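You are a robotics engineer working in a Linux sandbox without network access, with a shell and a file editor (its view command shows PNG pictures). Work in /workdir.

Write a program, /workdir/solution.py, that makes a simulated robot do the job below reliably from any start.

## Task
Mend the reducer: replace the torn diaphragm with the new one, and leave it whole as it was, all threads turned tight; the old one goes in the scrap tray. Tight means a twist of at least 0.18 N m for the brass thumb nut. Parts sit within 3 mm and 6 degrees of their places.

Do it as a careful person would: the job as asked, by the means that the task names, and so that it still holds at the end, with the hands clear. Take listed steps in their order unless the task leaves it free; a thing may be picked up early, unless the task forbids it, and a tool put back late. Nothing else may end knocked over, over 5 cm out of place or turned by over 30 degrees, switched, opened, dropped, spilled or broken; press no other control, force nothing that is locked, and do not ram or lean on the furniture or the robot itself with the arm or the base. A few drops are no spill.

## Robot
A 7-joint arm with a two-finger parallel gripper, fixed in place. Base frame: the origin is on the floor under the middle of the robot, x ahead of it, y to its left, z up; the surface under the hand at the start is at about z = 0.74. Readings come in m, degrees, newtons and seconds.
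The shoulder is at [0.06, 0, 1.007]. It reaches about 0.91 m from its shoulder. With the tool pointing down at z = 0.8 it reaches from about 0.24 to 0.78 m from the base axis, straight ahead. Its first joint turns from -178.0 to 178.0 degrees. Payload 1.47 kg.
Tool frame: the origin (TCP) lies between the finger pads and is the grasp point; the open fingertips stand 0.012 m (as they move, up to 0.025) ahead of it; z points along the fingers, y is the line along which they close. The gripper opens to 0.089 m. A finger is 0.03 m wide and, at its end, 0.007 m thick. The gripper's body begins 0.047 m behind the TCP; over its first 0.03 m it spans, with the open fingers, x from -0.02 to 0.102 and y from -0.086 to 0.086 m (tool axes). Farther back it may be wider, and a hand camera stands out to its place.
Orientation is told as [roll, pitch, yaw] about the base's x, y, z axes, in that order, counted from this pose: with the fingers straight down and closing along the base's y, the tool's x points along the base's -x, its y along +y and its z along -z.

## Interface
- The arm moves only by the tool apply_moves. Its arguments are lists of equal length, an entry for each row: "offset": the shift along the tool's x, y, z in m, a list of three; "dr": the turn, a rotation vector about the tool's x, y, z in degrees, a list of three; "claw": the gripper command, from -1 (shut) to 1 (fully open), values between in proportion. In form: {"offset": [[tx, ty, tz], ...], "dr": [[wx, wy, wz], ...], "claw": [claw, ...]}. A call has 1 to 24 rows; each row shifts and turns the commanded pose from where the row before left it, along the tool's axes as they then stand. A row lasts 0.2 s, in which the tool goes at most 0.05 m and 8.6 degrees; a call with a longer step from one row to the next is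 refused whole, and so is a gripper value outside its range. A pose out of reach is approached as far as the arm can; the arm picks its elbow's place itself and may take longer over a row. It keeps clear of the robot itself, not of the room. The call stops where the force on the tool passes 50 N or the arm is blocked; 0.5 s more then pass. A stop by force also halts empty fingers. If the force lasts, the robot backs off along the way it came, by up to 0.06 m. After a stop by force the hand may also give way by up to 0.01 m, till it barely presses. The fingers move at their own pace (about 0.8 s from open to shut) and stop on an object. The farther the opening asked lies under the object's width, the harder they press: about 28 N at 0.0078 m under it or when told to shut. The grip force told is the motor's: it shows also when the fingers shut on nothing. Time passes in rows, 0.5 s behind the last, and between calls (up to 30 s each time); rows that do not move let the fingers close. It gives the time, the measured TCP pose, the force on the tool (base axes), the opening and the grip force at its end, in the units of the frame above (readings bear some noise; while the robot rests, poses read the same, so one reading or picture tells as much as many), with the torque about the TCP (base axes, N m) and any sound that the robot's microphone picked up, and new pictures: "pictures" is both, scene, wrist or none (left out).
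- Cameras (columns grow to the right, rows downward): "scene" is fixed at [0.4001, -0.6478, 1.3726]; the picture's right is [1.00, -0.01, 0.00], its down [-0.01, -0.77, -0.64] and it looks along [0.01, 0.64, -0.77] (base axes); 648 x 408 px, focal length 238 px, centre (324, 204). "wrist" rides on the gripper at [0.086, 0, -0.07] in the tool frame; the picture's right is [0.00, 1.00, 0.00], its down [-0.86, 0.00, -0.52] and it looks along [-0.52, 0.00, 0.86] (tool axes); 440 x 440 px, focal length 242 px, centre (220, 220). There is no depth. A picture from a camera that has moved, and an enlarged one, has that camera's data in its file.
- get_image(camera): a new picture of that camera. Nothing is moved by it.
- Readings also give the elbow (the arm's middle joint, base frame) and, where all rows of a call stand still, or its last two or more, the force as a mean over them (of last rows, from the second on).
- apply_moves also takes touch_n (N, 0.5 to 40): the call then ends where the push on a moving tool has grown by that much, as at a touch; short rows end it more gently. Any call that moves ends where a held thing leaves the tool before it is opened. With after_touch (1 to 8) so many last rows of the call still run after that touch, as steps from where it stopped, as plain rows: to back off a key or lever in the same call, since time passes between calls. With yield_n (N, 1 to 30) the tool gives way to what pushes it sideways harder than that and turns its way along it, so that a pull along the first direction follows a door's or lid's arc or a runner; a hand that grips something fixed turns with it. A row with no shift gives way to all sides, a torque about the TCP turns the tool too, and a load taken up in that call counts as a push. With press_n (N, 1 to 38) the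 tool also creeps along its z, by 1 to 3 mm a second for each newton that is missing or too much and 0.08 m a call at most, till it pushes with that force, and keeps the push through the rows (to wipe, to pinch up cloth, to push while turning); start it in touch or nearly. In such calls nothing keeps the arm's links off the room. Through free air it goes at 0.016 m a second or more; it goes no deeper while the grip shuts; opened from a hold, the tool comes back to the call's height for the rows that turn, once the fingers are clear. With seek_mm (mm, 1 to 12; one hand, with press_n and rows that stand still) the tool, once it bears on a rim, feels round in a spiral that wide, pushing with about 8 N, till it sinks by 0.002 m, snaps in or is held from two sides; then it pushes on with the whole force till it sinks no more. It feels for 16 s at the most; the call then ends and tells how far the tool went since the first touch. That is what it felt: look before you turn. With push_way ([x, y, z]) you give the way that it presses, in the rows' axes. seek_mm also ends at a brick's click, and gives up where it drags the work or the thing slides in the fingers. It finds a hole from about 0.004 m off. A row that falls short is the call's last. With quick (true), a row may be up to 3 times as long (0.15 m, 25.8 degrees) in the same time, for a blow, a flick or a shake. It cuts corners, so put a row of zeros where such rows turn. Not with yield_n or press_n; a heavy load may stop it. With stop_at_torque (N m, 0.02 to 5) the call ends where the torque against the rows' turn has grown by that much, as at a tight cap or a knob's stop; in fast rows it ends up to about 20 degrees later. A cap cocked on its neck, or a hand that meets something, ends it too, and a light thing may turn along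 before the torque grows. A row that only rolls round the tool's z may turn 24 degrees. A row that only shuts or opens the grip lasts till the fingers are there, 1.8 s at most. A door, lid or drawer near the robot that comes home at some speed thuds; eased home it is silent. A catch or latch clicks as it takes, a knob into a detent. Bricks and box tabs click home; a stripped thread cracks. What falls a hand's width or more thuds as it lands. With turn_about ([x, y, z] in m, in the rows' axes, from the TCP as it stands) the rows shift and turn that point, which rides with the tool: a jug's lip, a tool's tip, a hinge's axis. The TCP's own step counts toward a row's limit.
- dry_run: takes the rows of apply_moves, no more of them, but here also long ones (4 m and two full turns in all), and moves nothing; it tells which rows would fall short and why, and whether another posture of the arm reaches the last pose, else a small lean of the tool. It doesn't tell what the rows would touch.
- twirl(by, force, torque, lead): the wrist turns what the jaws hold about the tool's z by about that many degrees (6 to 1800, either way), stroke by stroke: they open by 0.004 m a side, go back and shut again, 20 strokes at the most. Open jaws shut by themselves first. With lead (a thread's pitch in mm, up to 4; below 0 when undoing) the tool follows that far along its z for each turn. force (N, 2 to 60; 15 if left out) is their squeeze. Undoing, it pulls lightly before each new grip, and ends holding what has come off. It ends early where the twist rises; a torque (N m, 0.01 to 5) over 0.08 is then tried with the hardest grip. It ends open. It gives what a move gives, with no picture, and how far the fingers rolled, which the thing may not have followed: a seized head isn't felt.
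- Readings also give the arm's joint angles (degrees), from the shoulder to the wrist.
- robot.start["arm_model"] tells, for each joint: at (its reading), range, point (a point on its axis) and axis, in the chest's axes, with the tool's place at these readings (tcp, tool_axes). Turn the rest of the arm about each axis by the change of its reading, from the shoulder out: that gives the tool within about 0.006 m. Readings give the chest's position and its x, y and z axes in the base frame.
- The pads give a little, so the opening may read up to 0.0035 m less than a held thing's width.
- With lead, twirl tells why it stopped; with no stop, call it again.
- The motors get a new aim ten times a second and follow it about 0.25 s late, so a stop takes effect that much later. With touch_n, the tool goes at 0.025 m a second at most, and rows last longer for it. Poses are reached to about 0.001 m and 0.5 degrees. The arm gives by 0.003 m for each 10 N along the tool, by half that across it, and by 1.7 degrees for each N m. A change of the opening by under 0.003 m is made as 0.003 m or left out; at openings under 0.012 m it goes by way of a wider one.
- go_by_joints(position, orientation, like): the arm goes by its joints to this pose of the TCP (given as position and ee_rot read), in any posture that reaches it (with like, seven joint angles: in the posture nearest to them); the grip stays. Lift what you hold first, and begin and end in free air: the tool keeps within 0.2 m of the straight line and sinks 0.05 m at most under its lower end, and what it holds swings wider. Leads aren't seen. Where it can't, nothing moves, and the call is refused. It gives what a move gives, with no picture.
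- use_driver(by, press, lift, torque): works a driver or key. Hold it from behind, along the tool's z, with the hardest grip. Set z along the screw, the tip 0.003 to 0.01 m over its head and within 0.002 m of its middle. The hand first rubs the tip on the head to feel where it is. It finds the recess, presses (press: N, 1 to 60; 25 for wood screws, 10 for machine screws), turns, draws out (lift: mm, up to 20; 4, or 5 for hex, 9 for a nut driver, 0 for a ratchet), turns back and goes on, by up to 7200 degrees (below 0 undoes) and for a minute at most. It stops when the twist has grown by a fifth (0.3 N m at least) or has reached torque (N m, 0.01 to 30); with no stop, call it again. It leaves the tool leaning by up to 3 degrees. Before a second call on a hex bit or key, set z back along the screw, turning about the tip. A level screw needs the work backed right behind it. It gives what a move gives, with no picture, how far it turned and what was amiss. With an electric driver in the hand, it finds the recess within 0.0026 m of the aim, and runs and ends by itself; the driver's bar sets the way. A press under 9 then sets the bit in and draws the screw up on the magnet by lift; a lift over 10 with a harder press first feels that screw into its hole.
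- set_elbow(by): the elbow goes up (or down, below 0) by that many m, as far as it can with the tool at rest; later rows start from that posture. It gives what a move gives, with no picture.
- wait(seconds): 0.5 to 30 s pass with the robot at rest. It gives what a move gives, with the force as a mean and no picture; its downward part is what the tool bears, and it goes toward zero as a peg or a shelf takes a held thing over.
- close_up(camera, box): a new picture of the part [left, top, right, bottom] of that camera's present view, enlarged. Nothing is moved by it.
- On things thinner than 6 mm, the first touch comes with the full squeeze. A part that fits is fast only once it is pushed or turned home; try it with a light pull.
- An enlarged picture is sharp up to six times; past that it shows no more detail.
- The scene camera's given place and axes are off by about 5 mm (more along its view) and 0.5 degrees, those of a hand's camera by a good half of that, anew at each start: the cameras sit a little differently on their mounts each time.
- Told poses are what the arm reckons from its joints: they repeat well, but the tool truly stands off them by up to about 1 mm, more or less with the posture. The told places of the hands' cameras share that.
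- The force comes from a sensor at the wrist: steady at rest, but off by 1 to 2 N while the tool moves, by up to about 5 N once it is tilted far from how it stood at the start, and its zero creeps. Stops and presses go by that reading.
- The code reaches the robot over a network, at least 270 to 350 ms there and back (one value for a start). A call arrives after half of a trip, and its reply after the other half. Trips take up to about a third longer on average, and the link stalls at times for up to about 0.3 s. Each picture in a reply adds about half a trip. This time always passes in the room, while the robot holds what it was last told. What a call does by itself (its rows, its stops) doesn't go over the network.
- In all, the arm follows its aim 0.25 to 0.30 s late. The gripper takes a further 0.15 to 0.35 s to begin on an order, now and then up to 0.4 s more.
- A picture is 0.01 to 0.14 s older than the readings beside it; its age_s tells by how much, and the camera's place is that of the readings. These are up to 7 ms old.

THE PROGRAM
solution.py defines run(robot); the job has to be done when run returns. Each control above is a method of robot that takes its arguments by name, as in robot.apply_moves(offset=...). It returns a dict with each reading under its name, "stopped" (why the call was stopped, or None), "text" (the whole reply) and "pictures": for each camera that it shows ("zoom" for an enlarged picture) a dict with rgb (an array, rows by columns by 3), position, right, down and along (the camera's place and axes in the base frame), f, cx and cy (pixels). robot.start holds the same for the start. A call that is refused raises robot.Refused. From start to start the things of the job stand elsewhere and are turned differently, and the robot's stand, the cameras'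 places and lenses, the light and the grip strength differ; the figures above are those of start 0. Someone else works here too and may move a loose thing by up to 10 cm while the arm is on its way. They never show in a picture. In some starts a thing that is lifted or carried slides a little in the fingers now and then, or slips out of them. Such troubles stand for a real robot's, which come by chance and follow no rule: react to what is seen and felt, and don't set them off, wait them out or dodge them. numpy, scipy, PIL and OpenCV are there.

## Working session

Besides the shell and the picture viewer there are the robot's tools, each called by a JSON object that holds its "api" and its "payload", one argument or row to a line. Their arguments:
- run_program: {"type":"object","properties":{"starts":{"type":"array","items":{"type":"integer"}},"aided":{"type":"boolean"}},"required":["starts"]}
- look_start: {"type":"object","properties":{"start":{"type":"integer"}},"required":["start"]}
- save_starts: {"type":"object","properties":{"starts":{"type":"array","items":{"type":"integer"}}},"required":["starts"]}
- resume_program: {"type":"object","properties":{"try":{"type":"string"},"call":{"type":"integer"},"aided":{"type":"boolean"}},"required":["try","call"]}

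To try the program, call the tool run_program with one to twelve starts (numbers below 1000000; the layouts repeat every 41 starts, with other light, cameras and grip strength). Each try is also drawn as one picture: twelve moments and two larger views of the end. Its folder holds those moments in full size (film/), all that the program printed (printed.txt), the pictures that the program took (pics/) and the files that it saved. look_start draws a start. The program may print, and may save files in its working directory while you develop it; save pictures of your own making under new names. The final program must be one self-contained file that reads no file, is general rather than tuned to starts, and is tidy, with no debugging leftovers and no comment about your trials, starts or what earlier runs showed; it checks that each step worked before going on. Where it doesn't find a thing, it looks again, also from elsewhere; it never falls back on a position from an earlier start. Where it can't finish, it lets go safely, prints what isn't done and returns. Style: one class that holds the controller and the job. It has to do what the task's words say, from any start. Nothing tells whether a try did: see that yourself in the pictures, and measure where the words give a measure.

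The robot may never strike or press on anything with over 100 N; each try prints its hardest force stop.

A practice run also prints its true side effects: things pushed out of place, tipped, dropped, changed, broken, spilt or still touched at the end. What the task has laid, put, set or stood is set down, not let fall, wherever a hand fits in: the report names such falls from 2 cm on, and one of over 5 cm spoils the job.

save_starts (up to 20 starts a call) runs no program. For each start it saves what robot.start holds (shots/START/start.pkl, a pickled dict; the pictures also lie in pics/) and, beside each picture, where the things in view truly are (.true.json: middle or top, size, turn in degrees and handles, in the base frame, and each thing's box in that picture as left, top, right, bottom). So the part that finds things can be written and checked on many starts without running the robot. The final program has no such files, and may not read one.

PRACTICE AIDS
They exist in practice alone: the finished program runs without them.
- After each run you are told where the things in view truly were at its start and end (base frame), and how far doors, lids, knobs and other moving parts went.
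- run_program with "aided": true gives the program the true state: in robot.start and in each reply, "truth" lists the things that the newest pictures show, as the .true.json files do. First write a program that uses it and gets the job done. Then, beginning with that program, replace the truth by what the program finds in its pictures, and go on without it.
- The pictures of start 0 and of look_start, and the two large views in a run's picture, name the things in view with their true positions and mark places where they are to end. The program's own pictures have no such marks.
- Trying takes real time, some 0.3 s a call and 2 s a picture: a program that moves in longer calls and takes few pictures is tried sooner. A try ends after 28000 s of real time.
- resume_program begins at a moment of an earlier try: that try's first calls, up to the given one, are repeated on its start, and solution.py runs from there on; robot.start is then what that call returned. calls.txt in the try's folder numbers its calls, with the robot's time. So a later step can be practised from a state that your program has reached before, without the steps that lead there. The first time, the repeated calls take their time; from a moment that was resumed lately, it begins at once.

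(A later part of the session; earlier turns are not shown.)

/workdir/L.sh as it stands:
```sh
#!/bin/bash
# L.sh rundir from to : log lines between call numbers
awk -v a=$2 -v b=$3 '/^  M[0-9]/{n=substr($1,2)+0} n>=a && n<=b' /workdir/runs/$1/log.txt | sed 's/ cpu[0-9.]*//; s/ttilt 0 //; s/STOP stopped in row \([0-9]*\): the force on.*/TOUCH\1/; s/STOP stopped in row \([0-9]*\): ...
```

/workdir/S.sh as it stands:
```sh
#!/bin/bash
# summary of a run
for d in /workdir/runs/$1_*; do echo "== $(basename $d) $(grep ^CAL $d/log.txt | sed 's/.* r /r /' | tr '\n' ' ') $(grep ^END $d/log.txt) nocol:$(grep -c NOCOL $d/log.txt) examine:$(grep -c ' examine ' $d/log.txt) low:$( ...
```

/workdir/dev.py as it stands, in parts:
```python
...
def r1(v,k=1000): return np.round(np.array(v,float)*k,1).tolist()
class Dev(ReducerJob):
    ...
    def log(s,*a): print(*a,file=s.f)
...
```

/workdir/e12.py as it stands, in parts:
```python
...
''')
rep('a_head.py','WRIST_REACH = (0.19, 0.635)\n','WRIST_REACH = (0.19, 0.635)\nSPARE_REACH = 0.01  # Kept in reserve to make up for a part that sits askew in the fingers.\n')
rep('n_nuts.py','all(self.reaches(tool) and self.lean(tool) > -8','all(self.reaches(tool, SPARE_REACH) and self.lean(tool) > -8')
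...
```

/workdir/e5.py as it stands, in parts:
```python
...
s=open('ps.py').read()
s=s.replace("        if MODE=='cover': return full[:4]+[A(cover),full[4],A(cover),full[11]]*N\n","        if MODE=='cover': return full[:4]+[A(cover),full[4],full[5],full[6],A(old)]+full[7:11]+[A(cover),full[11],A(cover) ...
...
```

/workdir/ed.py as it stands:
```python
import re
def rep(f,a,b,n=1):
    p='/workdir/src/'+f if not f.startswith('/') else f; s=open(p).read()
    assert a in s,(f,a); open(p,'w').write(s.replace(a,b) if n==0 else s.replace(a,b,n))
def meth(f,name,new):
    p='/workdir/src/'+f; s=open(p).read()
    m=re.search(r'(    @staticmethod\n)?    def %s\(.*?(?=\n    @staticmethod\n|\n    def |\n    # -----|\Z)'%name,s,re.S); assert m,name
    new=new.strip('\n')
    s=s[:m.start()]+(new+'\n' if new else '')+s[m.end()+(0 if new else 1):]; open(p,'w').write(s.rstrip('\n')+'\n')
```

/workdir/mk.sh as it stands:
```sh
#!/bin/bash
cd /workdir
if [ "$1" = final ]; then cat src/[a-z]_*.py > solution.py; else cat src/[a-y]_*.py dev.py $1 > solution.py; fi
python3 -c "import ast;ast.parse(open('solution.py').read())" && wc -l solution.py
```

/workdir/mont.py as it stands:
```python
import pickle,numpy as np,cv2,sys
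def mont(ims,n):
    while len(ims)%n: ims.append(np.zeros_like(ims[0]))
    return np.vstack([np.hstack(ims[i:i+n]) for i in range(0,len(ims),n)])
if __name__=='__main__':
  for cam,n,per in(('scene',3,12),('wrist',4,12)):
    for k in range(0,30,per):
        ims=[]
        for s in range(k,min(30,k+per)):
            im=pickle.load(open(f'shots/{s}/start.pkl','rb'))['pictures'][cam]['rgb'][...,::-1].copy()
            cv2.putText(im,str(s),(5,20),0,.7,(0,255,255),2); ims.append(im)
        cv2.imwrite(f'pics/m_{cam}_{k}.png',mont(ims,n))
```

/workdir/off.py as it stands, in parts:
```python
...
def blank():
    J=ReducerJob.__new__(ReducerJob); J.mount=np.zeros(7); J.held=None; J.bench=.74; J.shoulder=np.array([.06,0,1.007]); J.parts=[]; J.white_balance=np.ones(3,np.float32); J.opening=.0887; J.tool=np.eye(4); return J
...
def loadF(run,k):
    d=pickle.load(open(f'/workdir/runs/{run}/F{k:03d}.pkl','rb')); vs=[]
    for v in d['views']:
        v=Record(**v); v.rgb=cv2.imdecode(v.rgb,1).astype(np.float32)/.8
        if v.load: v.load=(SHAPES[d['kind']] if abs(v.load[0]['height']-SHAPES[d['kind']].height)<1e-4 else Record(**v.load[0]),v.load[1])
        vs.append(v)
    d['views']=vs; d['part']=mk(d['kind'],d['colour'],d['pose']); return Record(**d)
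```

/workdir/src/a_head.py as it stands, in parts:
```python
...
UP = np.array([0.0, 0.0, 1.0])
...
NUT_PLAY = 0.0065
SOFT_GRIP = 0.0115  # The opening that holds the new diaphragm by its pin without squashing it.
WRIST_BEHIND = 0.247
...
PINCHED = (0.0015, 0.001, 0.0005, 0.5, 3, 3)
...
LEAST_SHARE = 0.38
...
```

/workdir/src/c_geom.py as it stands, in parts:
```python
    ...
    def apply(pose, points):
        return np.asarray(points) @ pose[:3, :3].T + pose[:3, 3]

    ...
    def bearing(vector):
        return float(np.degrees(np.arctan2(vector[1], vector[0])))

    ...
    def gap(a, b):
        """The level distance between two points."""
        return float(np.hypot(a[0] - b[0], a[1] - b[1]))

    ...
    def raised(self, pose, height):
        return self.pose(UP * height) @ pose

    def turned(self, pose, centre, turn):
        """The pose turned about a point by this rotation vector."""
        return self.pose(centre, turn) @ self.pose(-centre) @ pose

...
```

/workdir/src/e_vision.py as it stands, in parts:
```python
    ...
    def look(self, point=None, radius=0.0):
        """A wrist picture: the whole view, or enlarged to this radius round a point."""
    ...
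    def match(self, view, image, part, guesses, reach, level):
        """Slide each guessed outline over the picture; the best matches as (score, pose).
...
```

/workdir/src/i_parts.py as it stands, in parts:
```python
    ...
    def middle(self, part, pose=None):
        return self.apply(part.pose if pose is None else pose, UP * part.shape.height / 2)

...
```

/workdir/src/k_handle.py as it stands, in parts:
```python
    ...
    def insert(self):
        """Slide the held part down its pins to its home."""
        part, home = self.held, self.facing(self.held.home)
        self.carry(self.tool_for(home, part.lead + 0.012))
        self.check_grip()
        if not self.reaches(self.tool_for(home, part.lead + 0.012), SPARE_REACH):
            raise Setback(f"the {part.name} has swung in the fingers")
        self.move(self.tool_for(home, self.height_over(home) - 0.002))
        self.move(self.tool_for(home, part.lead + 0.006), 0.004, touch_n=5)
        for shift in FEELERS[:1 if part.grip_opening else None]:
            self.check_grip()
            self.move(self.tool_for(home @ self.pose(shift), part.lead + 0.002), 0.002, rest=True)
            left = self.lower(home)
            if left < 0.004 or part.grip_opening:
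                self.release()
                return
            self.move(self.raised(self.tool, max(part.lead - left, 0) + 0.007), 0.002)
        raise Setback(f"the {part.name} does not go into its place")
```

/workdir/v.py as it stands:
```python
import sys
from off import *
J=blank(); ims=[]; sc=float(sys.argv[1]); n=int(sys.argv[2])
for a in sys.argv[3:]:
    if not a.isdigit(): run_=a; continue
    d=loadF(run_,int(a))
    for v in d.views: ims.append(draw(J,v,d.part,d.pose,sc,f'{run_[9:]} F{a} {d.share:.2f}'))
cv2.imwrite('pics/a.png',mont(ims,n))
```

```bash
cd /workdir && cat > e14.py <<'EOF'
from ed import *
meth('k_handle.py','check_grip','''
    def check_grip(self):
        """See how the part sits in the fingers: it may have swung, spun or sunk, and rubber is squashed."""
        part, expected = self.held, self.tool @ self.in_hand
        view = self.look(self.middle(part, expected), part.shape.radius + 0.02)
        swings = range(-36, 37, 3) if part.shape.topples else range(-15, 16, 3)
        spins = range(-25, 26, 2) if part.shape.period else []
        guesses = [self.turned(expected, self.apply(expected, UP * part.shape.band), turn)
                   for turn in (*np.outer(swings, self.tool[:3, 1]), *np.outer(spins, expected[:3, 2]))]
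        squashes = [1.0]
        if part.kind == "diaphragm":
            squashes = self.opening / part.shape.width + np.array([0, -0.02, 0.02, 0.04])
        best = LEAST_SHARE
        for squash, sink in (*product(squashes, [0]), *product(squashes[:1], (0.006, 0.009, 0.012, 0.015))):
            squeeze = self.tool @ np.diag([1, squash, 1, 1]) @ np.linalg.inv(self.tool)
            pose, share = self.fit([view], part, list(self.raised(squeeze, -sink) @ guesses),
                                   0.001 if sink else 0.008, PINCHED, self.tool[:3, :3])
            merit = share - (0.06 if sink else 0)
            if merit > best:
                found = np.linalg.inv(squeeze @ self.tool) @ pose
                turn = Rotation.align_vectors(found[:3, :3].T, np.eye(3))[0].as_rotvec(degrees=True)
                best, self.in_hand = merit, self.pose(found[:3, 3], turn)
''')
EOF
python3 e14.py; cat > t11.py <<'EOF'
from off import *
import re,time
from multiprocessing import Pool
cv2.setNumThreads(1)
def one(a):
    run_,k,err=a; J=blank()
    d=loadF(run_,k); v=d.views[0]; J.tool=v.tool; J.opening=v.opening; J.held=d.part; J.in_hand=d.in_hand.copy(); J.look=lambda *a:v
    sh=[]; f=J.fit
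    def fit(*a):
        r=f(*a); sh.append(round(r[1],2)); return r
    J.fit=fit; J.check_grip(); b=UP*d.part.shape.band
    dd=(J.apply(J.in_hand,b)-J.apply(d.in_hand,b))*1000
    return run_,k,d.kind,sh,dd.round(1),err
jobs=[]
for f in sorted(glob.glob('runs/0[23]*/log.txt')):
    last=-9
    for l in open(f):
        m=re.match(r'F(\d+) check_grip (.*?) sh ([\d.]+).*ERR \[(.*?)\]',l)
        if m and int(f[5:8])>=23:
            if m[2]!='diaphragm' or int(m[1])>last+3: jobs.append((f[5:-8],int(m[1]),m[4])); last=int(m[1])
R=Pool(4).map(one,jobs); print(len(R))
for r in R:
    if max(r[3][-4:])>max(r[3][:-4])-.03: print(*r)
EOF
nproc; OMP_NUM_THREADS=1 timeout 550 python3 t11.py
```

```text
2
534
023_start21 34 nut [0.91, 0.93, 0.87, 0.86, 0.69] [-1.6  0.1 -0.5] -0.6, 0.4, -0.5
023_start21 38 nut [0.86, 0.89, 0.81, 0.75, 0.64] [-1.6 -0.2 -0.6] 0.2, 0.7, -0.1
023_start23 58 nut [0.88, 0.93, 0.93, 0.91, 0.64] [-1.1 -0.1  0.1] -1.0, -0.2, 3.3
023_start23 94 seat [0.89, 0.89, 0.86, 0.78, 0.58] [-1.   0.  -0.3] 0.5, -1.5, -0.1
023_start23 98 seat [0.96, 1.0, 1.0, 0.99, 0.47] [-0.4  0.1  0.3] 0.9, -1.1, -1.0
024_start20 44 nut [0.84, 0.86, 0.83, 0.76, 0.58] [-0.3 -0.5  0.2] -0.5, -1.0, 0.6
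024_start24 42 nut [0.94, 0.91, 0.87, 0.71, 0.66] [-0.9  0.4 -0. ] -0.2, 0.1, -0.7
024_start24 46 nut [0.89, 0.88, 0.78, 0.6, 0.57] [ 0.1 -0.   0.4] 0.8, 0.1, -0.5
024_start24 56 nut [0.92, 0.92, 0.9, 0.79, 0.63] [-0.8  0.   0.5] -0.3, -0.7, -1.1
024_start24 60 nut [0.88, 0.89, 0.82, 0.58, 0.55] [-0.1  0.1  0.2] 0.3, -0.6, -0.5
024_start24 70 nut [0.91, 0.92, 0.88, 0.89, 0.63] [-0.8  0.3  0.5] -0.5, -0.5, -0.5
024_start24 74 nut [0.87, 0.87, 0.81, 0.59, 0.55] [0.2 0.  0.4] -0.0, 0.2, -0.3
024_start24 94 nut [0.87, 0.87, 0.84, 0.75, 0.58] [-0.3  0.1 -0. ] 0.2, -0.5, -0.3
024_start24 136 nut [0.72, 0.75, 0.72, 0.68, 0.58] [-3.2 -1.1 -1.6] -1.3, 0.9, -1.5
024_start24 219 nut [0.83, 0.87, 0.54, 0.47, 0.44] [0.8 1.5 0.8] 0.1, -1.0, 0.2
024_start26 43 nut [0.82, 0.86, 0.82, 0.76, 0.6] [-0.3  0.   0.2] 0.0, -0.7, -0.6
025_start26 40 nut [0.81, 0.8, 0.58, 0.56, 0.35] [-0.5  0.1 -0.2] -0.4, 0.3, 0.2
025_start26 63 nut [0.86, 0.86, 0.82, 0.77, 0.6] [-0.4 -0.2  0.2] -0.8, -0.6, -0.6
025_start27 39 nut [0.88, 0.92, 0.91, 0.82, 0.71] [-0.8 -0.2 -0.1] 0.0, 0.6, 0.3
025_start27 77 nut [0.85, 0.89, 0.85, 0.78, 0.57] [-0.4 -0.2  0. ] -0.1, 0.4, -0.6
025_start28 43 nut [0.82, 0.85, 0.8, 0.7, 0.61] [-0.1  0.2  0.2] -0.2, 0.3, -0.1
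025_start28 53 nut [0.97, 0.96, 0.92, 0.76, 0.68] [-0.3 -1.   0.3] -0.9, 0.0, -1.6
025_start28 57 nut [0.84, 0.84, 0.83, 0.8, 0.56] [-0.7 -0.7 -0.1] 0.0, -0.2, -0.7
025_start28 71 nut [0.83, 0.86, 0.79, 0.67, 0.53] [ 0.2 -0.3  0.2] -0.8, 0.4, -0.6
025_start28 85 nut [0.85, 0.9, 0.82, 0.64, 0.54] [ 0.2 -0.4  0.4] -0.7, 1.4, -0.9
025_start28 95 nut [0.97, 0.96, 0.89, 0.75, 0.64] [-0.3 -0.8  0.3] -0.8, 0.7, -1.0
025_start28 99 nut [0.85, 0.84, 0.73, 0.59, 0.47] [ 0.3 -0.3  0.6] -0.8, 0.0, -0.1
025_start28 109 nut [0.97, 0.95, 0.94, 0.77, 0.68] [-0.6 -0.4  0.1] -1.0, 0.8, -0.0
025_start28 113 nut [0.91, 0.89, 0.83, 0.62, 0.58] [-0.2 -0.4  0.2] -0.5, -0.2, -0.3
025_start28 127 nut [0.85, 0.86, 0.76, 0.56, 0.47] [ 0.5 -0.2  0.4] -0.8, 0.8, -0.3
025_start28 137 nut [0.8, 0.85, 0.83, 0.78, 0.58] [-0.3 -0.2 -0.1] -0.9, 0.9, 0.9
025_start29 39 nut [0.89, 0.92, 0.91, 0.72, 0.7] [-0.5  0.4  0.1] 0.4, -1.6, -0.5
025_start29 64 nut [0.89, 0.91, 0.89, 0.77, 0.55] [-0.4  0.6 -0. ] -0.6, -1.0, -0.2
025_start29 74 nut [0.9, 0.91, 0.88, 0.75, 0.75] [-0.5 -0.   0.2] 0.1, 1.5, -0.6
025_start29 78 nut [0.9, 0.89, 0.83, 0.74, 0.67] [-0.6  0.3  0.2] -1.0, -0.7, -0.7
025_start29 98 nut [0.96, 0.95, 0.86, 0.66, 0.67] [-0.1 -0.2  0.2] 0.1, 1.4, -0.0
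025_start29 102 nut [0.85, 0.9, 0.83, 0.72, 0.6] [0.  0.  0.4] -1.2, 0.1, 0.0
025_start29 112 nut [0.82, 0.87, 0.86, 0.8, 0.62] [-0.5 -0.  -0. ] -0.8, -0.9, -0.1
026_start4 153 spring [0.63, 0.65, 0.53, 0.35, 0.14] [-0.   0.3  0.2] 0.6, -0.6, 1.4
026_start8 29 nut [0.87, 0.86, 0.57, 0.52, 0.42] [ 0.4 -0.3  0.6] -0.4, -1.0, 0.2
028_start58 57 seat with spring [0.9, 0.96, 0.91, 0.44, 0.37] [-1.4  0.1  5.3] 2.2, -0.3, 2.5
031_start42 113 cover [0.73, 0.78, 0.66, 0.45, 0.39] [2.  0.3 3.3] 1.7, 0.9, 1.8
031_start42 114 cover [0.71, 0.69, 0.45, 0.38, 0.34] [-0.2  0.1  1. ] 1.2, 0.7, 1.6
031_start49 29 nut [0.9, 0.88, 0.65, 0.64, 0.68] [0.4 0.  0.8] -0.2, 0.9, -1.0
032_start53 118 nut [0.6, 0.5, 0.62, 0.95, 0.99] [-1.   0.3 14.6] 5.3, -0.2, 8.9
032_start65 57 seat with spring [0.91, 0.89, 0.6, 0.47, 0.41] [1.5 0.4 1.7] 1.9, -0.2, 1.8
```

```bash
cd /workdir && cat > e14.py <<'EOF'
from ed import *
meth('k_handle.py','check_grip','''
    def check_grip(self):
        """See how the part sits in the fingers: it may have swung, spun or sunk, and rubber is squashed.

        One picture hardly tells sinking from a shift aside; sinking is taken as the likelier.
        """
        part, expected = self.held, self.tool @ self.in_hand
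        band = self.apply(expected, UP * part.shape.band)
        view = self.look(self.middle(part, expected), part.shape.radius + 0.02)
        swings = range(-36, 37, 3) if part.shape.topples else range(-15, 16, 3)
        spins = range(-25, 26, 2) if part.shape.period else []
        guesses = [self.turned(expected, band, turn)
                   for turn in (*np.outer(swings, self.tool[:3, 1]), *np.outer(spins, expected[:3, 2]))]
        squashes = [1.0]
        if part.kind == "diaphragm":
            squashes = self.opening / part.shape.width + np.array([0, -0.02, 0.02, 0.04])
        best = 0.0
        for squash, sink in (*product(squashes, [0]), *product(squashes[:1], (0.005, 0.009, 0.013))):
            squeeze = self.tool @ np.diag([1, squash, 1, 1]) @ np.linalg.inv(self.tool)
            pose, share = self.fit([view], part, list(self.raised(squeeze, -sink) @ guesses),
                                   0.002 if sink else 0.008, PINCHED, self.tool[:3, :3])
            merit = share - 40 * self.gap(self.apply(pose, UP * part.shape.band), band) - 0.05 * bool(sink)
            if share > LEAST_SHARE and merit > best:
                found = np.linalg.inv(squeeze @ self.tool) @ pose
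                turn = Rotation.align_vectors(found[:3, :3].T, np.eye(3))[0].as_rotvec(degrees=True)
                best, self.in_hand = merit, self.pose(found[:3, 3], turn)
''')
EOF
python3 e14.py; sed -i 's/if max(r\[3\]\[-4:\]).*/if r[4][2]>2.2: print(*r)/' t11.py; OMP_NUM_THREADS=1 timeout 570 python3 t11.py; grep -E "^F(10[0-9]|11[0-6]) " runs/031_start42/log.txt | cut -c1-200 | sed 's/ttilt.*band/band/; s/, /,/g'
```

```text
534
023_start21 34 nut [0.91, 0.93, 0.86, 0.71] [-4.3  0.2  2.5] -0.6, 0.4, -0.5
023_start23 58 nut [0.88, 0.94, 0.93, 0.9] [-4.1 -0.1  3.3] -1.0, -0.2, 3.3
024_start24 136 nut [0.72, 0.77, 0.72, 0.64] [-4.6 -0.7  2.4] -1.3, 0.9, -1.5
024_start24 219 nut [0.83, 0.91, 0.81, 0.6] [-2.1  1.5  3.7] 0.1, -1.0, 0.2
025_start26 58 nut [0.59, 0.38, 0.35, 0.35] [7.4 0.2 4.1] -5.4, -0.5, 4.4
025_start26 59 nut [0.77, 0.6, 0.52, 0.56] [ 3.4 -0.5  2.8] -1.3, -0.3, 3.4
028_start58 57 seat with spring [0.9, 0.96, 0.92, 0.45] [-0.8  0.   4.3] 2.2, -0.3, 2.5
031_start42 113 cover [0.73, 0.75, 0.77, 0.45] [-0.1  0.2  4.9] 1.7, 0.9, 1.8
032_start53 118 nut [0.6, 0.5, 0.76, 0.97] [ 0.2  0.3 13.2] 5.3, -0.2, 8.9
032_start65 57 seat with spring [0.91, 0.94, 0.73, 0.45] [-0.7  0.4  4.4] 1.9, -0.2, 1.8
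F100 measure seat with spring sh 0.78 p[708.1,101.1,793.4] tilt 0.0 ERR [-0.7,1.2,-8.1] ttilt 0 z[0.801,0.816] cpu0.1
F101 measure seat with spring sh 0.94 p[708.7,100.5,801.4] tilt 1.3 ERR [-0.3,0.7,-0.1] ttilt 0 z[0.801,0.816] cpu0.2
F102 settle seat with spring sh 0.82 p[708.5,101.2,801.2] tilt 0.0 ERR [-0.3,1.2,-0.3] ttilt 0 z[0.801,0.816] cpu0.1
F103 measure spring sh 1.00 p[708.5,101.2,809.5] tilt 0.0 ERR [-0.3,1.3,-0.5] ttilt 0 z[0.81,0.84] cpu0.1
F104 measure spring sh 1.00 p[708.1,101.5,809.3] tilt 0.4 ERR [-0.5,1.6,-0.7] ttilt 0 z[0.81,0.84] cpu0.1
F105 settle spring sh 1.00 p[708.3,101.5,809.5] tilt 0.0 ERR [-0.5,1.6,-0.5] ttilt 0 z[0.81,0.84] cpu0.1
F106 measure cover sh 0.86 p[514.7,54.9,740.0] tilt 0.0 ERR [-0.4,0.9,0.5] yaw -0.1 ttilt 0 z[0.74,0.795] cpu1.9
F107 measure cover sh 0.03 p[514.7,54.8,739.5] tilt 0.4 ERR [36.1,-38.5,-0.0] yaw 117.9 ttilt 0 z[0.74,0.795] cpu0.3
F108 settle cover sh 0.03 p[514.8,55.0,739.7] tilt 0.0 ERR [36.0,-38.5,0.2] yaw 117.9 ttilt 0 z[0.74,0.795] cpu0.1
F109 examine cover sh 0.74 p[454.6,99.5,739.1] tilt 0.4 ERR [-0.6,-0.2,-0.4] yaw -1.8 ttilt 0 z[0.74,0.795] cpu0.3
F110 resolve cover sh 0.78 p[455.0,99.4,740.9] tilt 0.6 ERR [-0.3,-0.1,1.4] yaw -1.4 ttilt 0 z[0.74,0.795] cpu0.6
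F111 resolve cover sh 0.79 p[454.8,99.7,740.0] tilt 0.6 ERR [-0.2,0.5,0.4] yaw 0.1 ttilt 0 z[0.74,0.795] cpu0.3
F112 settle cover sh 0.77 p[454.8,99.8,739.7] tilt 0.0 ERR [-0.3,0.4,0.2] yaw 0.0 ttilt 0 z[0.74,0.795] cpu0.1
F113 check_grip cover sh 0.72 p[709.9,100.1,848.1] tilt 3.7 ERR [1.7,0.9,1.8] yaw -0.1 band [2.1,0.3,15.0] d [2.0,0.3,3.3] rot [0.0,-3.8,1.2]
F114 check_grip cover sh 0.72 p[709.1,99.9,845.2] tilt 0.3 ERR [1.2,0.7,1.6] yaw -0.2 band [2.0,0.4,16.0] d [-0.2,0.1,0.9] rot [-0.2,0.1,0.1]
F115 check_grip cover sh 0.75 p[710.6,99.6,843.0] tilt 2.9 ERR [0.2,0.5,2.1] yaw 0.3 band [0.4,0.2,16.2] d [-1.6,-0.2,0.2] rot [-0.3,2.8,-0.4]
F116 measure cover sh 0.76 p[710.4,100.8,800.8] tilt 0.0 ERR [-0.6,0.9,0.3] yaw -0.1 ttilt 0 z[0.8,0.855] cpu1.9
```

```bash
cd /workdir && sed -i 's/- 0.05 \* bool(sink)/- 0.07 * bool(sink)/' src/k_handle.py && cat > ptr.py <<'EOF'


class Wrong(Dev):
    once=True
    def park(s):
        if s.held is s.scrap and s.once:
            s.once=False; g=np.random.default_rng(int(s.base[0,3]*1e6)); a=np.radians(s.bearing(s.tray[:3,3]-s.base[:3,3])+g.uniform(-50,10))
            d=g.uniform(.04,.1)*np.array([np.cos(a),np.sin(a),0]); s.tray=s.pose(d)@s.tray; s.log('DROP tray belief shifted',r1(d),'call',s.robot.n)
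        super().park()
Dev=Wrong
EOF
./mk.sh ptr.py
```

```text
1717 solution.py
```

{"api": "run_program", "payload": {
  "starts": [57,59,60,62],
  "aided": true
}}

```text
start 57: the program ran to its end; ended at 1516 s after 666 calls; force stops 0; side effects: none; picture: runs/033_start57/film.png
truly, at the start (base frame, m): diaphragm middle [0.622, -0.319, 0.751], turned 88.0 degrees; reducer cover middle [0.476, -0.476, 0.827], turned -135.0 degrees; brass thumb nut middle [0.509, -0.509, 0.817], turned -135.0 degrees; brass thumb nut middle [0.482, -0.409, 0.817], turned -135.0 degrees; brass thumb nut middle [0.409, -0.482, 0.817], turned -135.0 degrees; torn diaphragm middle [0.476, -0.476, 0.809], turned -135.0 degrees; scrap top [0.367, -0.649, 0.744], turned -144.0 degrees
truly, at the end (base frame, m): diaphragm middle [0.455, -0.469, 0.809], turned 105.0 degrees; reducer cover middle [0.475, -0.476, 0.827], turned -135.0 degrees; brass thumb nut middle [0.509, -0.509, 0.817], turned 62.0 degrees; brass thumb nut middle [0.482, -0.409, 0.817], turned 65.0 degrees; brass thumb nut middle [0.409, -0.482, 0.817], turned 57.0 degrees; torn diaphragm middle [0.363, -0.651, 0.755], turned -150.0 degrees; scrap top [0.367, -0.649, 0.744], turned -144.0 degrees; scrap tray middle [0.367, -0.649, 0.757], turned -144.0 degrees; reducer leaflet middle [0.673, -0.75, 0.873], turned -151.0 degrees; temperature sensor middle [0.724, -0.181, 0.765], turned -135.0 degrees
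truly, parts that move: brown carton front top flap turns from 90 (shut) to 0 (open) degrees: 0 at the start, 0 to 0 on the way, 0 at the end; brown carton left top flap turns from 90 (shut) to 0 (open) degrees: 0 at the start, 0 to 0 on the way, 0 at the end; brown carton left wall turns from 90 (shut) to 0 (open) degrees: 2 at the start, 2 to 2 on the way, 2 at the end
Trying again: the arm was stopped on its way.
The far thumb nut is tightened to 0.29 N m.
The left thumb nut is tightened to 0.31 N m.
The right thumb nut is tightened to 0.30 N m.
The diaphragm is replaced and the reducer is whole and tight.

start 59: the program ran to its end; ended at 1596 s after 678 calls; force stops 0; side effects: none; picture: runs/033_start59/film.png
truly, at the start (base frame, m): diaphragm middle [0.506, 0.409, 0.751], turned 93.0 degrees; reducer cover middle [0.673, 0.2, 0.827], turned -90.0 degrees; brass thumb nut middle [0.72, 0.2, 0.817], turned -90.0 degrees; brass thumb nut middle [0.63, 0.252, 0.817], turned -90.0 degrees; brass thumb nut middle [0.63, 0.148, 0.817], turned -90.0 degrees; torn diaphragm middle [0.673, 0.2, 0.809], turned -90.0 degrees; scrap top [0.712, 0.007, 0.744], turned -87.0 degrees; nozzle set box middle [0.415, -0.44, 0.757], turned 3.0 degrees; carton leaflet middle [0.795, -0.227, 0.873], turned 0.0 degrees; brown carton left top flap middle [0.625, -0.455, 0.748], turned to 0.0 degrees (shut 90.0, open 0.0)
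truly, at the end (base frame, m): diaphragm middle [0.654, 0.211, 0.809], turned 30.0 degrees; reducer cover middle [0.673, 0.2, 0.827], turned -90.0 degrees; brass thumb nut middle [0.72, 0.2, 0.817], turned 100.0 degrees; brass thumb nut middle [0.63, 0.252, 0.817], turned 101.0 degrees; brass thumb nut middle [0.63, 0.148, 0.817], turned 107.0 degrees; torn diaphragm middle [0.721, -0.007, 0.755], turned -107.0 degrees; scrap top [0.713, 0.007, 0.744], turned -87.0 degrees; scrap tray middle [0.713, 0.007, 0.757], turned -87.0 degrees; reducer leaflet middle [0.974, 0.278, 0.873], turned -99.0 degrees
truly, parts that move: brown carton left top flap turns from 90 (shut) to 0 (open) degrees: 0 at the start, 0 to 0 on the way, 0 at the end; brown carton front top flap turns from 90 (shut) to 0 (open) degrees: 0 at the start, 0 to 0 on the way, 0 at the end; brown carton back top flap turns from 90 (shut) to 0 (open) degrees: 0 at the start, 0 to 0 on the way, 0 at the end
Trying again: the arm was stopped on its way.
The far thumb nut is tightened to 0.31 N m.
The left thumb nut is tightened to 0.28 N m.
The right thumb nut is tightened to 0.29 N m.
The diaphragm is replaced and the reducer is whole and tight.

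start 60: the program ran to its end; ended at 1676 s after 722 calls; force stops 0; side effects: none; picture: runs/033_start60/film.png
truly, at the start (base frame, m): diaphragm middle [0.606, 0.417, 0.751], turned -102.0 degrees; reducer cover middle [0.673, 0.2, 0.827], turned -90.0 degrees; brass thumb nut middle [0.72, 0.2, 0.817], turned -90.0 degrees; brass thumb nut middle [0.63, 0.252, 0.817], turned -90.0 degrees; brass thumb nut middle [0.63, 0.148, 0.817], turned -90.0 degrees; torn diaphragm middle [0.673, 0.2, 0.809], turned -90.0 degrees; scrap top [0.704, 0.01, 0.744], turned -80.0 degrees; scrap tray middle [0.704, 0.01, 0.757], turned -80.0 degrees; carton leaflet middle [0.795, -0.227, 0.873], turned 0.0 degrees
truly, at the end (base frame, m): diaphragm middle [0.672, 0.2, 0.809], turned -90.0 degrees; reducer cover middle [0.672, 0.199, 0.827], turned -90.0 degrees; brass thumb nut middle [0.72, 0.2, 0.817], turned 102.0 degrees; brass thumb nut middle [0.63, 0.252, 0.817], turned 102.0 degrees; brass thumb nut middle [0.63, 0.148, 0.817], turned 118.0 degrees; torn diaphragm middle [0.717, -0.005, 0.755], turned -107.0 degrees; scrap top [0.705, 0.01, 0.744], turned -80.0 degrees; scrap tray middle [0.705, 0.01, 0.757], turned -80.0 degrees; reducer leaflet middle [1.024, 0.115, 0.873], turned -80.0 degrees
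truly, parts that move: brown carton left top flap turns from 90 (shut) to 0 (open) degrees: 0 at the start, 0 to 0 on the way, 0 at the end; brown carton front top flap turns from 90 (shut) to 0 (open) degrees: 0 at the start, 0 to 0 on the way, 0 at the end
Trying again: the arm was stopped on its way.
Trying again: the new diaphragm slipped out of the fingers.
The far thumb nut is tightened to 0.28 N m.
The left thumb nut is tightened to 0.31 N m.
The right thumb nut is tightened to 0.32 N m.
The diaphragm is replaced and the reducer is whole and tight.

start 62: the program ran to its end; ended at 1624 s after 700 calls; force stops 0; side effects: none; picture: runs/033_start62/film.png
truly, at the start (base frame, m): diaphragm middle [0.707, 0.235, 0.751], turned -169.0 degrees; reducer cover middle [0.673, 0.0, 0.827], turned -90.0 degrees; brass thumb nut middle [0.72, 0.0, 0.817], turned -90.0 degrees; brass thumb nut middle [0.63, 0.052, 0.817], turned -90.0 degrees; brass thumb nut middle [0.63, -0.052, 0.817], turned -90.0 degrees; torn diaphragm middle [0.673, 0.0, 0.809], turned -90.0 degrees; scrap top [0.745, -0.202, 0.744], turned -95.0 degrees
truly, at the end (base frame, m): diaphragm middle [0.654, -0.012, 0.809], turned 150.0 degrees; reducer cover middle [0.673, 0.001, 0.827], turned -90.0 degrees; brass thumb nut middle [0.72, 0.0, 0.817], turned 111.0 degrees; brass thumb nut middle [0.63, 0.052, 0.817], turned 116.0 degrees; brass thumb nut middle [0.63, -0.052, 0.817], turned 105.0 degrees; torn diaphragm middle [0.747, -0.21, 0.755], turned -106.0 degrees; scrap top [0.745, -0.202, 0.744], turned -95.0 degrees; scrap tray middle [0.745, -0.202, 0.757], turned -95.0 degrees; reducer leaflet middle [0.985, -0.023, 0.873], turned -93.0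 degrees; temperature sensor middle [0.64, 0.384, 0.765], turned -90.0 degrees
truly, parts that move: brown carton front top flap turns from 90 (shut) to 0 (open) degrees: 0 at the start, 0 to 0 on the way, 0 at the end; brown carton back top flap turns from 90 (shut) to 0 (open) degrees: 0 at the start, 0 to 0 on the way, 0 at the end; brown carton left top flap turns from 90 (shut) to 0 (open) degrees: 0 at the start, 0 to 0 on the way, 0 at the end
Trying again: something is in the way under the torn diaphragm.
The far thumb nut is tightened to 0.30 N m.
The left thumb nut is tightened to 0.29 N m.
The right thumb nut is tightened to 0.29 N m.
The diaphragm is replaced and the reducer is whole and tight.
```

```bash
cd /workdir; ./S.sh 033
```

```text
== 033_start57 r 0.619  END t 1515.8 nocol:0 examine:1 low:F32 F42 F50 F52 F60 F61 F62 F71 F72 F114 F115 F118 F119 F130 F131 F132 F134 F135 F136 F146 F156 F164 F165 F166 
DROP tray belief shifted [-78.7, -59.6, 0.0] call 313
SETBACK the arm was stopped on its way call 315
== 033_start59 r 0.633  END t 1595.5 nocol:0 examine:1 low:F32 F40 F42 F61 F62 F63 F71 F72 F113 F114 F115 F118 F119 F126 F127 F128 F130 F131 F132 F134 F135 F136 F139 F146 F154 F155 F156 
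DROP tray belief shifted [-11.2, -61.3, 0.0] call 314
SETBACK the arm was stopped on its way call 316
== 033_start60 r 0.632  END t 1676.1 nocol:0 examine:2 low:F30 F31 F32 F42 F61 F62 F71 F72 F131 F132 F135 F136 F147 F148 F149 F151 F152 F153 F163 F187 
DROP tray belief shifted [-13.3, -45.4, 0.0] call 310
SETBACK the arm was stopped on its way call 312
SLIP c376 new diaphragm at [1.1, -0.4, 69.1]  yaw 0.6 ttilt 1 z[0.809, 0.833] w 0.0122
== 033_start62 r 0.600  END t 1623.8 nocol:0 examine:1 low:F32 F42 F52 F61 F62 F71 F72 F137 F138 F141 F142 F153 F154 F155 F157 F158 F159 F167 F169 F177 F179 
DROP tray belief shifted [31.9, -86.9, 0.0] call 318
SETBACK something is in the way under the torn diaphragm call 324
```

```bash
cd /workdir && ./L.sh 033_start60 362 381 200 | grep -v "check_grip.*sh \.[0-6]" | sed 's/ j\[[^]]*\]//'; echo; ./L.sh 028_start58 338 346 200 | grep -v "check_grip.*sh \.[0-6]"| sed 's/ j\[[^]]*\]//'
```

```text
M362 t865 pick<take p[.662,.1973,.8439] r[-5.3,-1.3,-161.6] F[-.3,.1,.0] Mz-.03 w.0129 g4  
M363 t867 pick<take p[.6619,.1972,.8481] r[-5.3,-1.3,-161.6] F[-.2,.2,.1] Mz-.03 w.0129 g3  
M364 t868 pick<take p[.6625,.1967,.8559] r[-5.3,-1.3,-161.6] F[-.2,.0,-.2] Mz-.02 w.0129 g3  
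M365 t870 carry<insert p[.6601,.2006,.8568] r[-.4,.2,-161.7] F[-.3,.3,.2] Mz-.01 w.0129 g3  
M366 t871 carry<insert p[.6608,.1998,.8535] r[-.5,.2,-161.7] F[-.2,.3,.2] Mz-.02 w.0129 g2  
F109 check_grip diaphragm sh .85 p[660.5,200.4,822.5] tilt .2 ERR [.4,.8,-.4] yaw 1.2 ttilt 1 z[.822,.846] band [-.2,-.5,18.0] d [.1,.5,-.1] rot [-.6,.4,-.2]
M368 t874 insert<refit p[.6608,.1996,.8514] r[-.2,-.2,-162.2] F[-.1,.0,.0] Mz-.02 w.0129 g3  
M369 t876 insert<refit p[.6598,.2004,.8491] r[-.2,-.3,-162.2] F[-.2,.1,.1] Mz-.02 w.0129 g3  
F116 check_grip diaphragm sh .88 p[659.1,200.5,817.7] tilt .6 ERR [-.2,.0,-.3] yaw 1.7 z[.818,.841] band [-.5,-.4,18.4] d [.3,-.2,-.3] rot [.5,.2,.7]
F119 check_grip diaphragm sh .70 p[657.2,199.9,814.8] tilt 2.4 ERR [-1.8,-.1,-3.7] yaw 1.2 z[.818,.841] band [-2.0,-.3,21.3] d [-1.5,.1,3.0] rot [.1,-2.0,.1]
M371 t880 insert<refit p[.6603,.1993,.8452] r[-.5,.2,-162.7] F[-.1,.1,.3] Mz-.02 w.0129 g3  
M372 t882 lower<insert p[.6604,.1995,.8416] r[-.5,.2,-162.7] F[.0,.2,.5] Mz-.02 w.0129 g3  
M373 t884 lower<insert p[.6608,.1995,.8411] r[-.5,.2,-162.7] F[-1.7,-.3,4.0] Mz-.04 w.0122 g4  
M374 t886 lower<insert p[.6615,.1994,.8403] r[-.4,.4,-162.7] F[-.3,.1,1.5] Mz-.03 w.0122 g2 STOP stopped in row 5: the held thing left the tool; the commande 
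M375 t889 lose_load<check_load p[.6615,.1994,.8403] r[-.4,.5,-162.7] F[-.3,.0,.9] Mz-.02 w.0122 g3  
SLIP c376 new diaphragm at [1.1,-.4,69.1] ERR [.1,.7,-1.0] yaw .6 ttilt 1 z[.809,.833] w .0122
M377 t892 lose_load<lose_load p[.6615,.1994,.8403] r[-.4,.5,-162.7] F[-.4,.1,.7] Mz-.03 w.0122 g3  
M378 t894 lose_load<lose_load p[.6615,.1994,.8403] r[-.4,.5,-162.7] F[-.3,.1,.8] Mz-.02 w.0211 g0  
SETBACK the new diaphragm slipped out of the fingers call 378
M379 t896 travel<locate p[.6611,.1999,.8926] r[-.5,.5,-162.7] F[-.3,.2,.4] Mz-.02 w.0211 g0  
M380 t898 travel<locate p[.6258,.1878,.9732] r[-.1,19.8,-161.7] F[.0,.1,.9] Mz-.03 w.0887 g0  
F122 examine diaphragm sh .67 p[659.7,200.8,799.3] tilt 2.7 ERR [.9,1.1,1.2] yaw .1 z[.798,.82]

M338 t771 insert<refit p[.4671,-.4676,.8483] r[-.4,1.1,163.9] F[.3,.1,-.7] Mz.00 w.0123 g2  
F79 check_grip diaphragm sh .70 p[466.8,-467.2,818.5] tilt 1.7 ERR [-.4,.4,-.1] yaw 2.8 ttilt 1 z[.818,.843] band [-1.0,-.2,16.8] d [-.3,.5,.6] rot [-.7,-2.6,-.3]
F80 check_grip diaphragm sh .75 p[466.2,-467.4,817.6] tilt .8 ERR [-.7,.1,-1.3] yaw 2.8 ttilt 1 z[.818,.843] band [-1.4,.1,17.7] d [-.3,.3,1.0] rot [-.3,-1.0,-.4]
F81 check_grip diaphragm sh .70 p[465.6,-467.6,816.6] tilt .8 ERR [-1.0,-.2,-2.3] yaw 2.8 ttilt 1 z[.818,.843] band [-1.7,.4,18.6] d [-.3,.3,.9] rot [-.3,-.9,-.5]
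M340 t774 insert<refit p[.4674,-.4675,.8452] r[-.7,.7,163.4] F[.3,.1,-1.0] Mz.00 w.0123 g3  
M341 t776 lower<insert p[.4675,-.4677,.842] r[-.7,.7,163.4] F[.1,-.1,-.8] Mz.00 w.0123 g2  
M342 t778 lower<insert p[.4675,-.4679,.8402] r[-.7,.7,163.4] F[.0,.4,2.0] Mz.01 w.0123 g3  
M343 t781 lower<insert p[.4678,-.4681,.8394] r[-.7,.7,163.4] F[.4,.2,.6] Mz.01 w.0123 g2 STOP stopped in row 6: the held thing left the tool; the commande 
M344 t784 lose_load<check_load p[.4678,-.4682,.8394] r[-.7,.7,163.4] F[.2,.3,-.6] Mz.00 w.0123 g3  
SLIP c345 new diaphragm at [.7,-.4,68.7] ERR [-.0,-.9,-2.3] yaw -.2 z[.811,.833] w .0123
M346 t787 lose_load<lose_load p[.4679,-.4682,.8394] r[-.7,.7,163.4] F[.3,.1,-.6] Mz.00 w.0123 g3  
```

```bash
cd /workdir && cat > t12.py <<'EOF'
from off import *
import re
J=blank()
for f in sorted(glob.glob('runs/0[23]*/log.txt')):
    if int(f[5:8])<28: continue
    step=''; grp=[]; out=[]; low=[]
    for l in open(f):
        if l.startswith('STEP'): step=l
        if 'refit new' not in step: continue
        m=re.match(r'F(\d+) check_grip (.*?) sh ([\d.]+).*ERR \[(.*?)\] yaw (\S+).* rot \[(.*?)\]',l)
        if m: grp.append((float(m[3]),int(m[1]),float(m[5]),eval(m[6])[2],m[4]))
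        elif grp:
            b=max(grp[:4]); out.append('F%d sh%.2f prior%.1f fit%.1f'%(b[1],b[0],grp[0][2]+grp[0][3],b[2])); grp=[]
        m=re.search(r'lower<insert p\[(.*?)\].*F\[(.*?)\]',l)
        if m: low.append((eval(m[1])[2],eval(m[2])[2]))
    if out: print(f[5:-8],' | '.join(out[:2]),'low %.3f'%min(low)[0],[x[1] for x in low][:7])
EOF
python3 t12.py; python3 v.py 1 3 028_start58 80 033_start60 116 028_start44 78
```

```text
028_start41 F77 sh0.79 prior-0.8 fit-0.7 | F81 sh0.81 prior-0.7 fit-0.5 low 0.839 [-0.5, 2.9, 4.1]
028_start44 F74 sh0.84 prior-0.9 fit-0.9 | F78 sh0.83 prior-1.0 fit-0.9 low 0.841 [0.4, 3.6]
028_start48 F75 sh0.56 prior6.4 fit3.1 | F80 sh0.73 prior3.7 fit1.9 low 0.842 [-0.7, 2.2]
028_start51 F75 sh0.73 prior-0.3 fit0.1 | F79 sh0.74 prior-0.1 fit0.0 low 0.839 [-0.1, 3.3, 5.8]
028_start55 F76 sh0.80 prior1.2 fit0.8 | F79 sh0.81 prior1.2 fit1.1 low 0.837 [0.6, 2.4, 4.5]
028_start58 F76 sh0.78 prior3.6 fit2.6 | F80 sh0.75 prior3.6 fit2.8 low 0.839 [-0.8, 2.0, 0.6]
031_start42 F76 sh0.87 prior2.6 fit2.0 | F80 sh0.87 prior2.8 fit1.9 low 0.841 [-0.7, 2.7, 4.5, -0.9, 2.2, 4.4]
031_start46 F76 sh0.76 prior3.5 fit2.3 | F81 sh0.74 prior3.2 fit1.8 low 0.841 [-0.4, -0.2, 3.6]
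031_start49 F75 sh0.80 prior-1.6 fit-0.9 | F79 sh0.82 prior-1.6 fit-1.1 low 0.839 [0.6, 3.3]
031_start56 F75 sh0.81 prior0.5 fit0.1 | F79 sh0.81 prior0.7 fit0.7 low 0.839 [-0.3, 3.6]
031_start65 F76 sh0.88 prior2.4 fit1.8 | F80 sh0.86 prior2.3 fit1.8 low 0.840 [-0.8, 2.5]
032_start42 F76 sh0.86 prior2.3 fit1.5 | F80 sh0.80 prior2.9 fit2.1 low 0.839 [-0.7, 1.5, -0.9, -0.3, 2.0]
032_start43 F75 sh0.82 prior-3.6 fit-3.0 | F79 sh0.85 prior-3.7 fit-3.0 low 0.840 [-0.3, 3.4, 5.4]
032_start45 F76 sh0.84 prior2.1 fit1.1 | F80 sh0.89 prior1.9 fit1.2 low 0.838 [-0.6, 0.1, 2.5]
032_start47 F79 sh0.84 prior4.0 fit3.0 | F83 sh0.86 prior4.1 fit3.3 low 0.842 [-0.3, 3.6, 5.8]
032_start50 F76 sh0.71 prior3.7 fit2.6 | F80 sh0.69 prior3.7 fit2.6 low 0.838 [-0.6, 2.5, 3.8]
032_start53 F75 sh0.83 prior2.9 fit2.4 | F79 sh0.84 prior2.6 fit1.8 low 0.840 [-0.7, 2.1]
032_start54 F75 sh0.80 prior3.0 fit2.6 | F79 sh0.81 prior3.2 fit2.5 low 0.839 [-0.1, 3.0]
032_start65 F76 sh0.86 prior1.4 fit1.0 | F80 sh0.88 prior2.2 fit1.5 low 0.841 [-0.8, 2.7]
033_start57 F93 sh0.82 prior2.1 fit2.5 | F100 sh0.77 prior2.0 fit2.0 low 0.840 [0.2, 4.9]
033_start59 F92 sh0.75 prior-0.6 fit-1.1 | F99 sh0.74 prior-0.6 fit-0.5 low 0.839 [-0.6, 2.6]
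033_start60 F95 sh0.81 prior4.0 fit2.7 | F102 sh0.82 prior3.8 fit2.9 low 0.840 [0.2, 3.6, 5.6, 0.5, 4.0, 1.5]
033_start62 F101 sh0.81 prior-2.1 fit-1.4 | F108 sh0.80 prior-2.4 fit-1.9 low 0.837 [0.0, 4.1, 0.4, 0.3, 4.1]
```

View /workdir/pics/a.png

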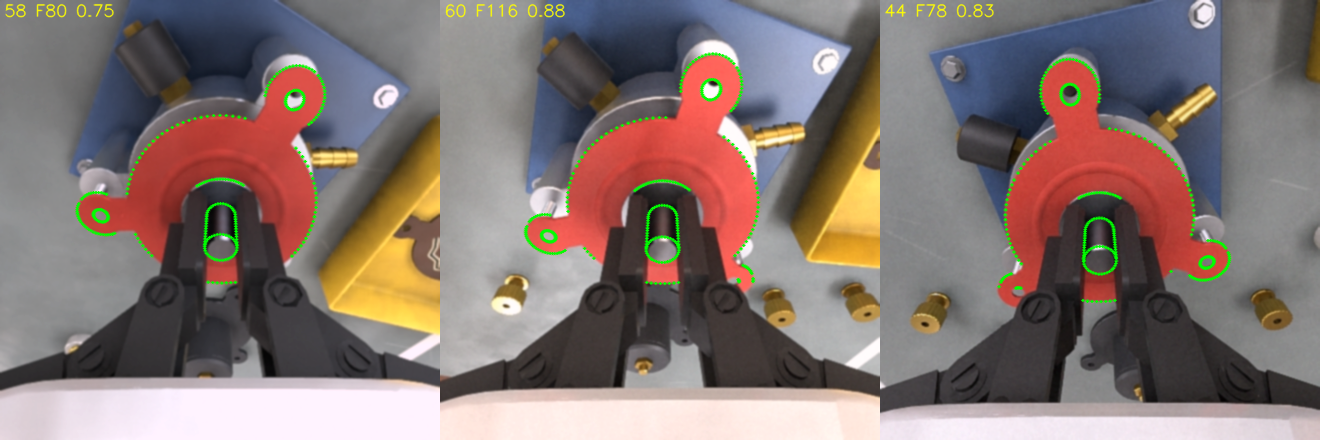

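```bash
cd /workdir && cat > e15.py <<'EOF'
from ed import *
rep('a_head.py','# The opening that holds the new diaphragm by its pin without squashing it.','# The opening that just holds the new diaphragm by its pin.')
rep('k_handle.py','''        """Slide the held part down its pins to its home."""
''','''        """Slide the held part down its pins to its home.

        Gripped rubber is too squashed for that: it is let go on the tips of the pins and slides down by itself.
        """
''')
EOF
python3 e15.py; ./mk.sh; sed -i 's/(measure|settle|check_grip) (nut/(measure|settle) (nut/' S.sh
```

```text
1710 solution.py
```

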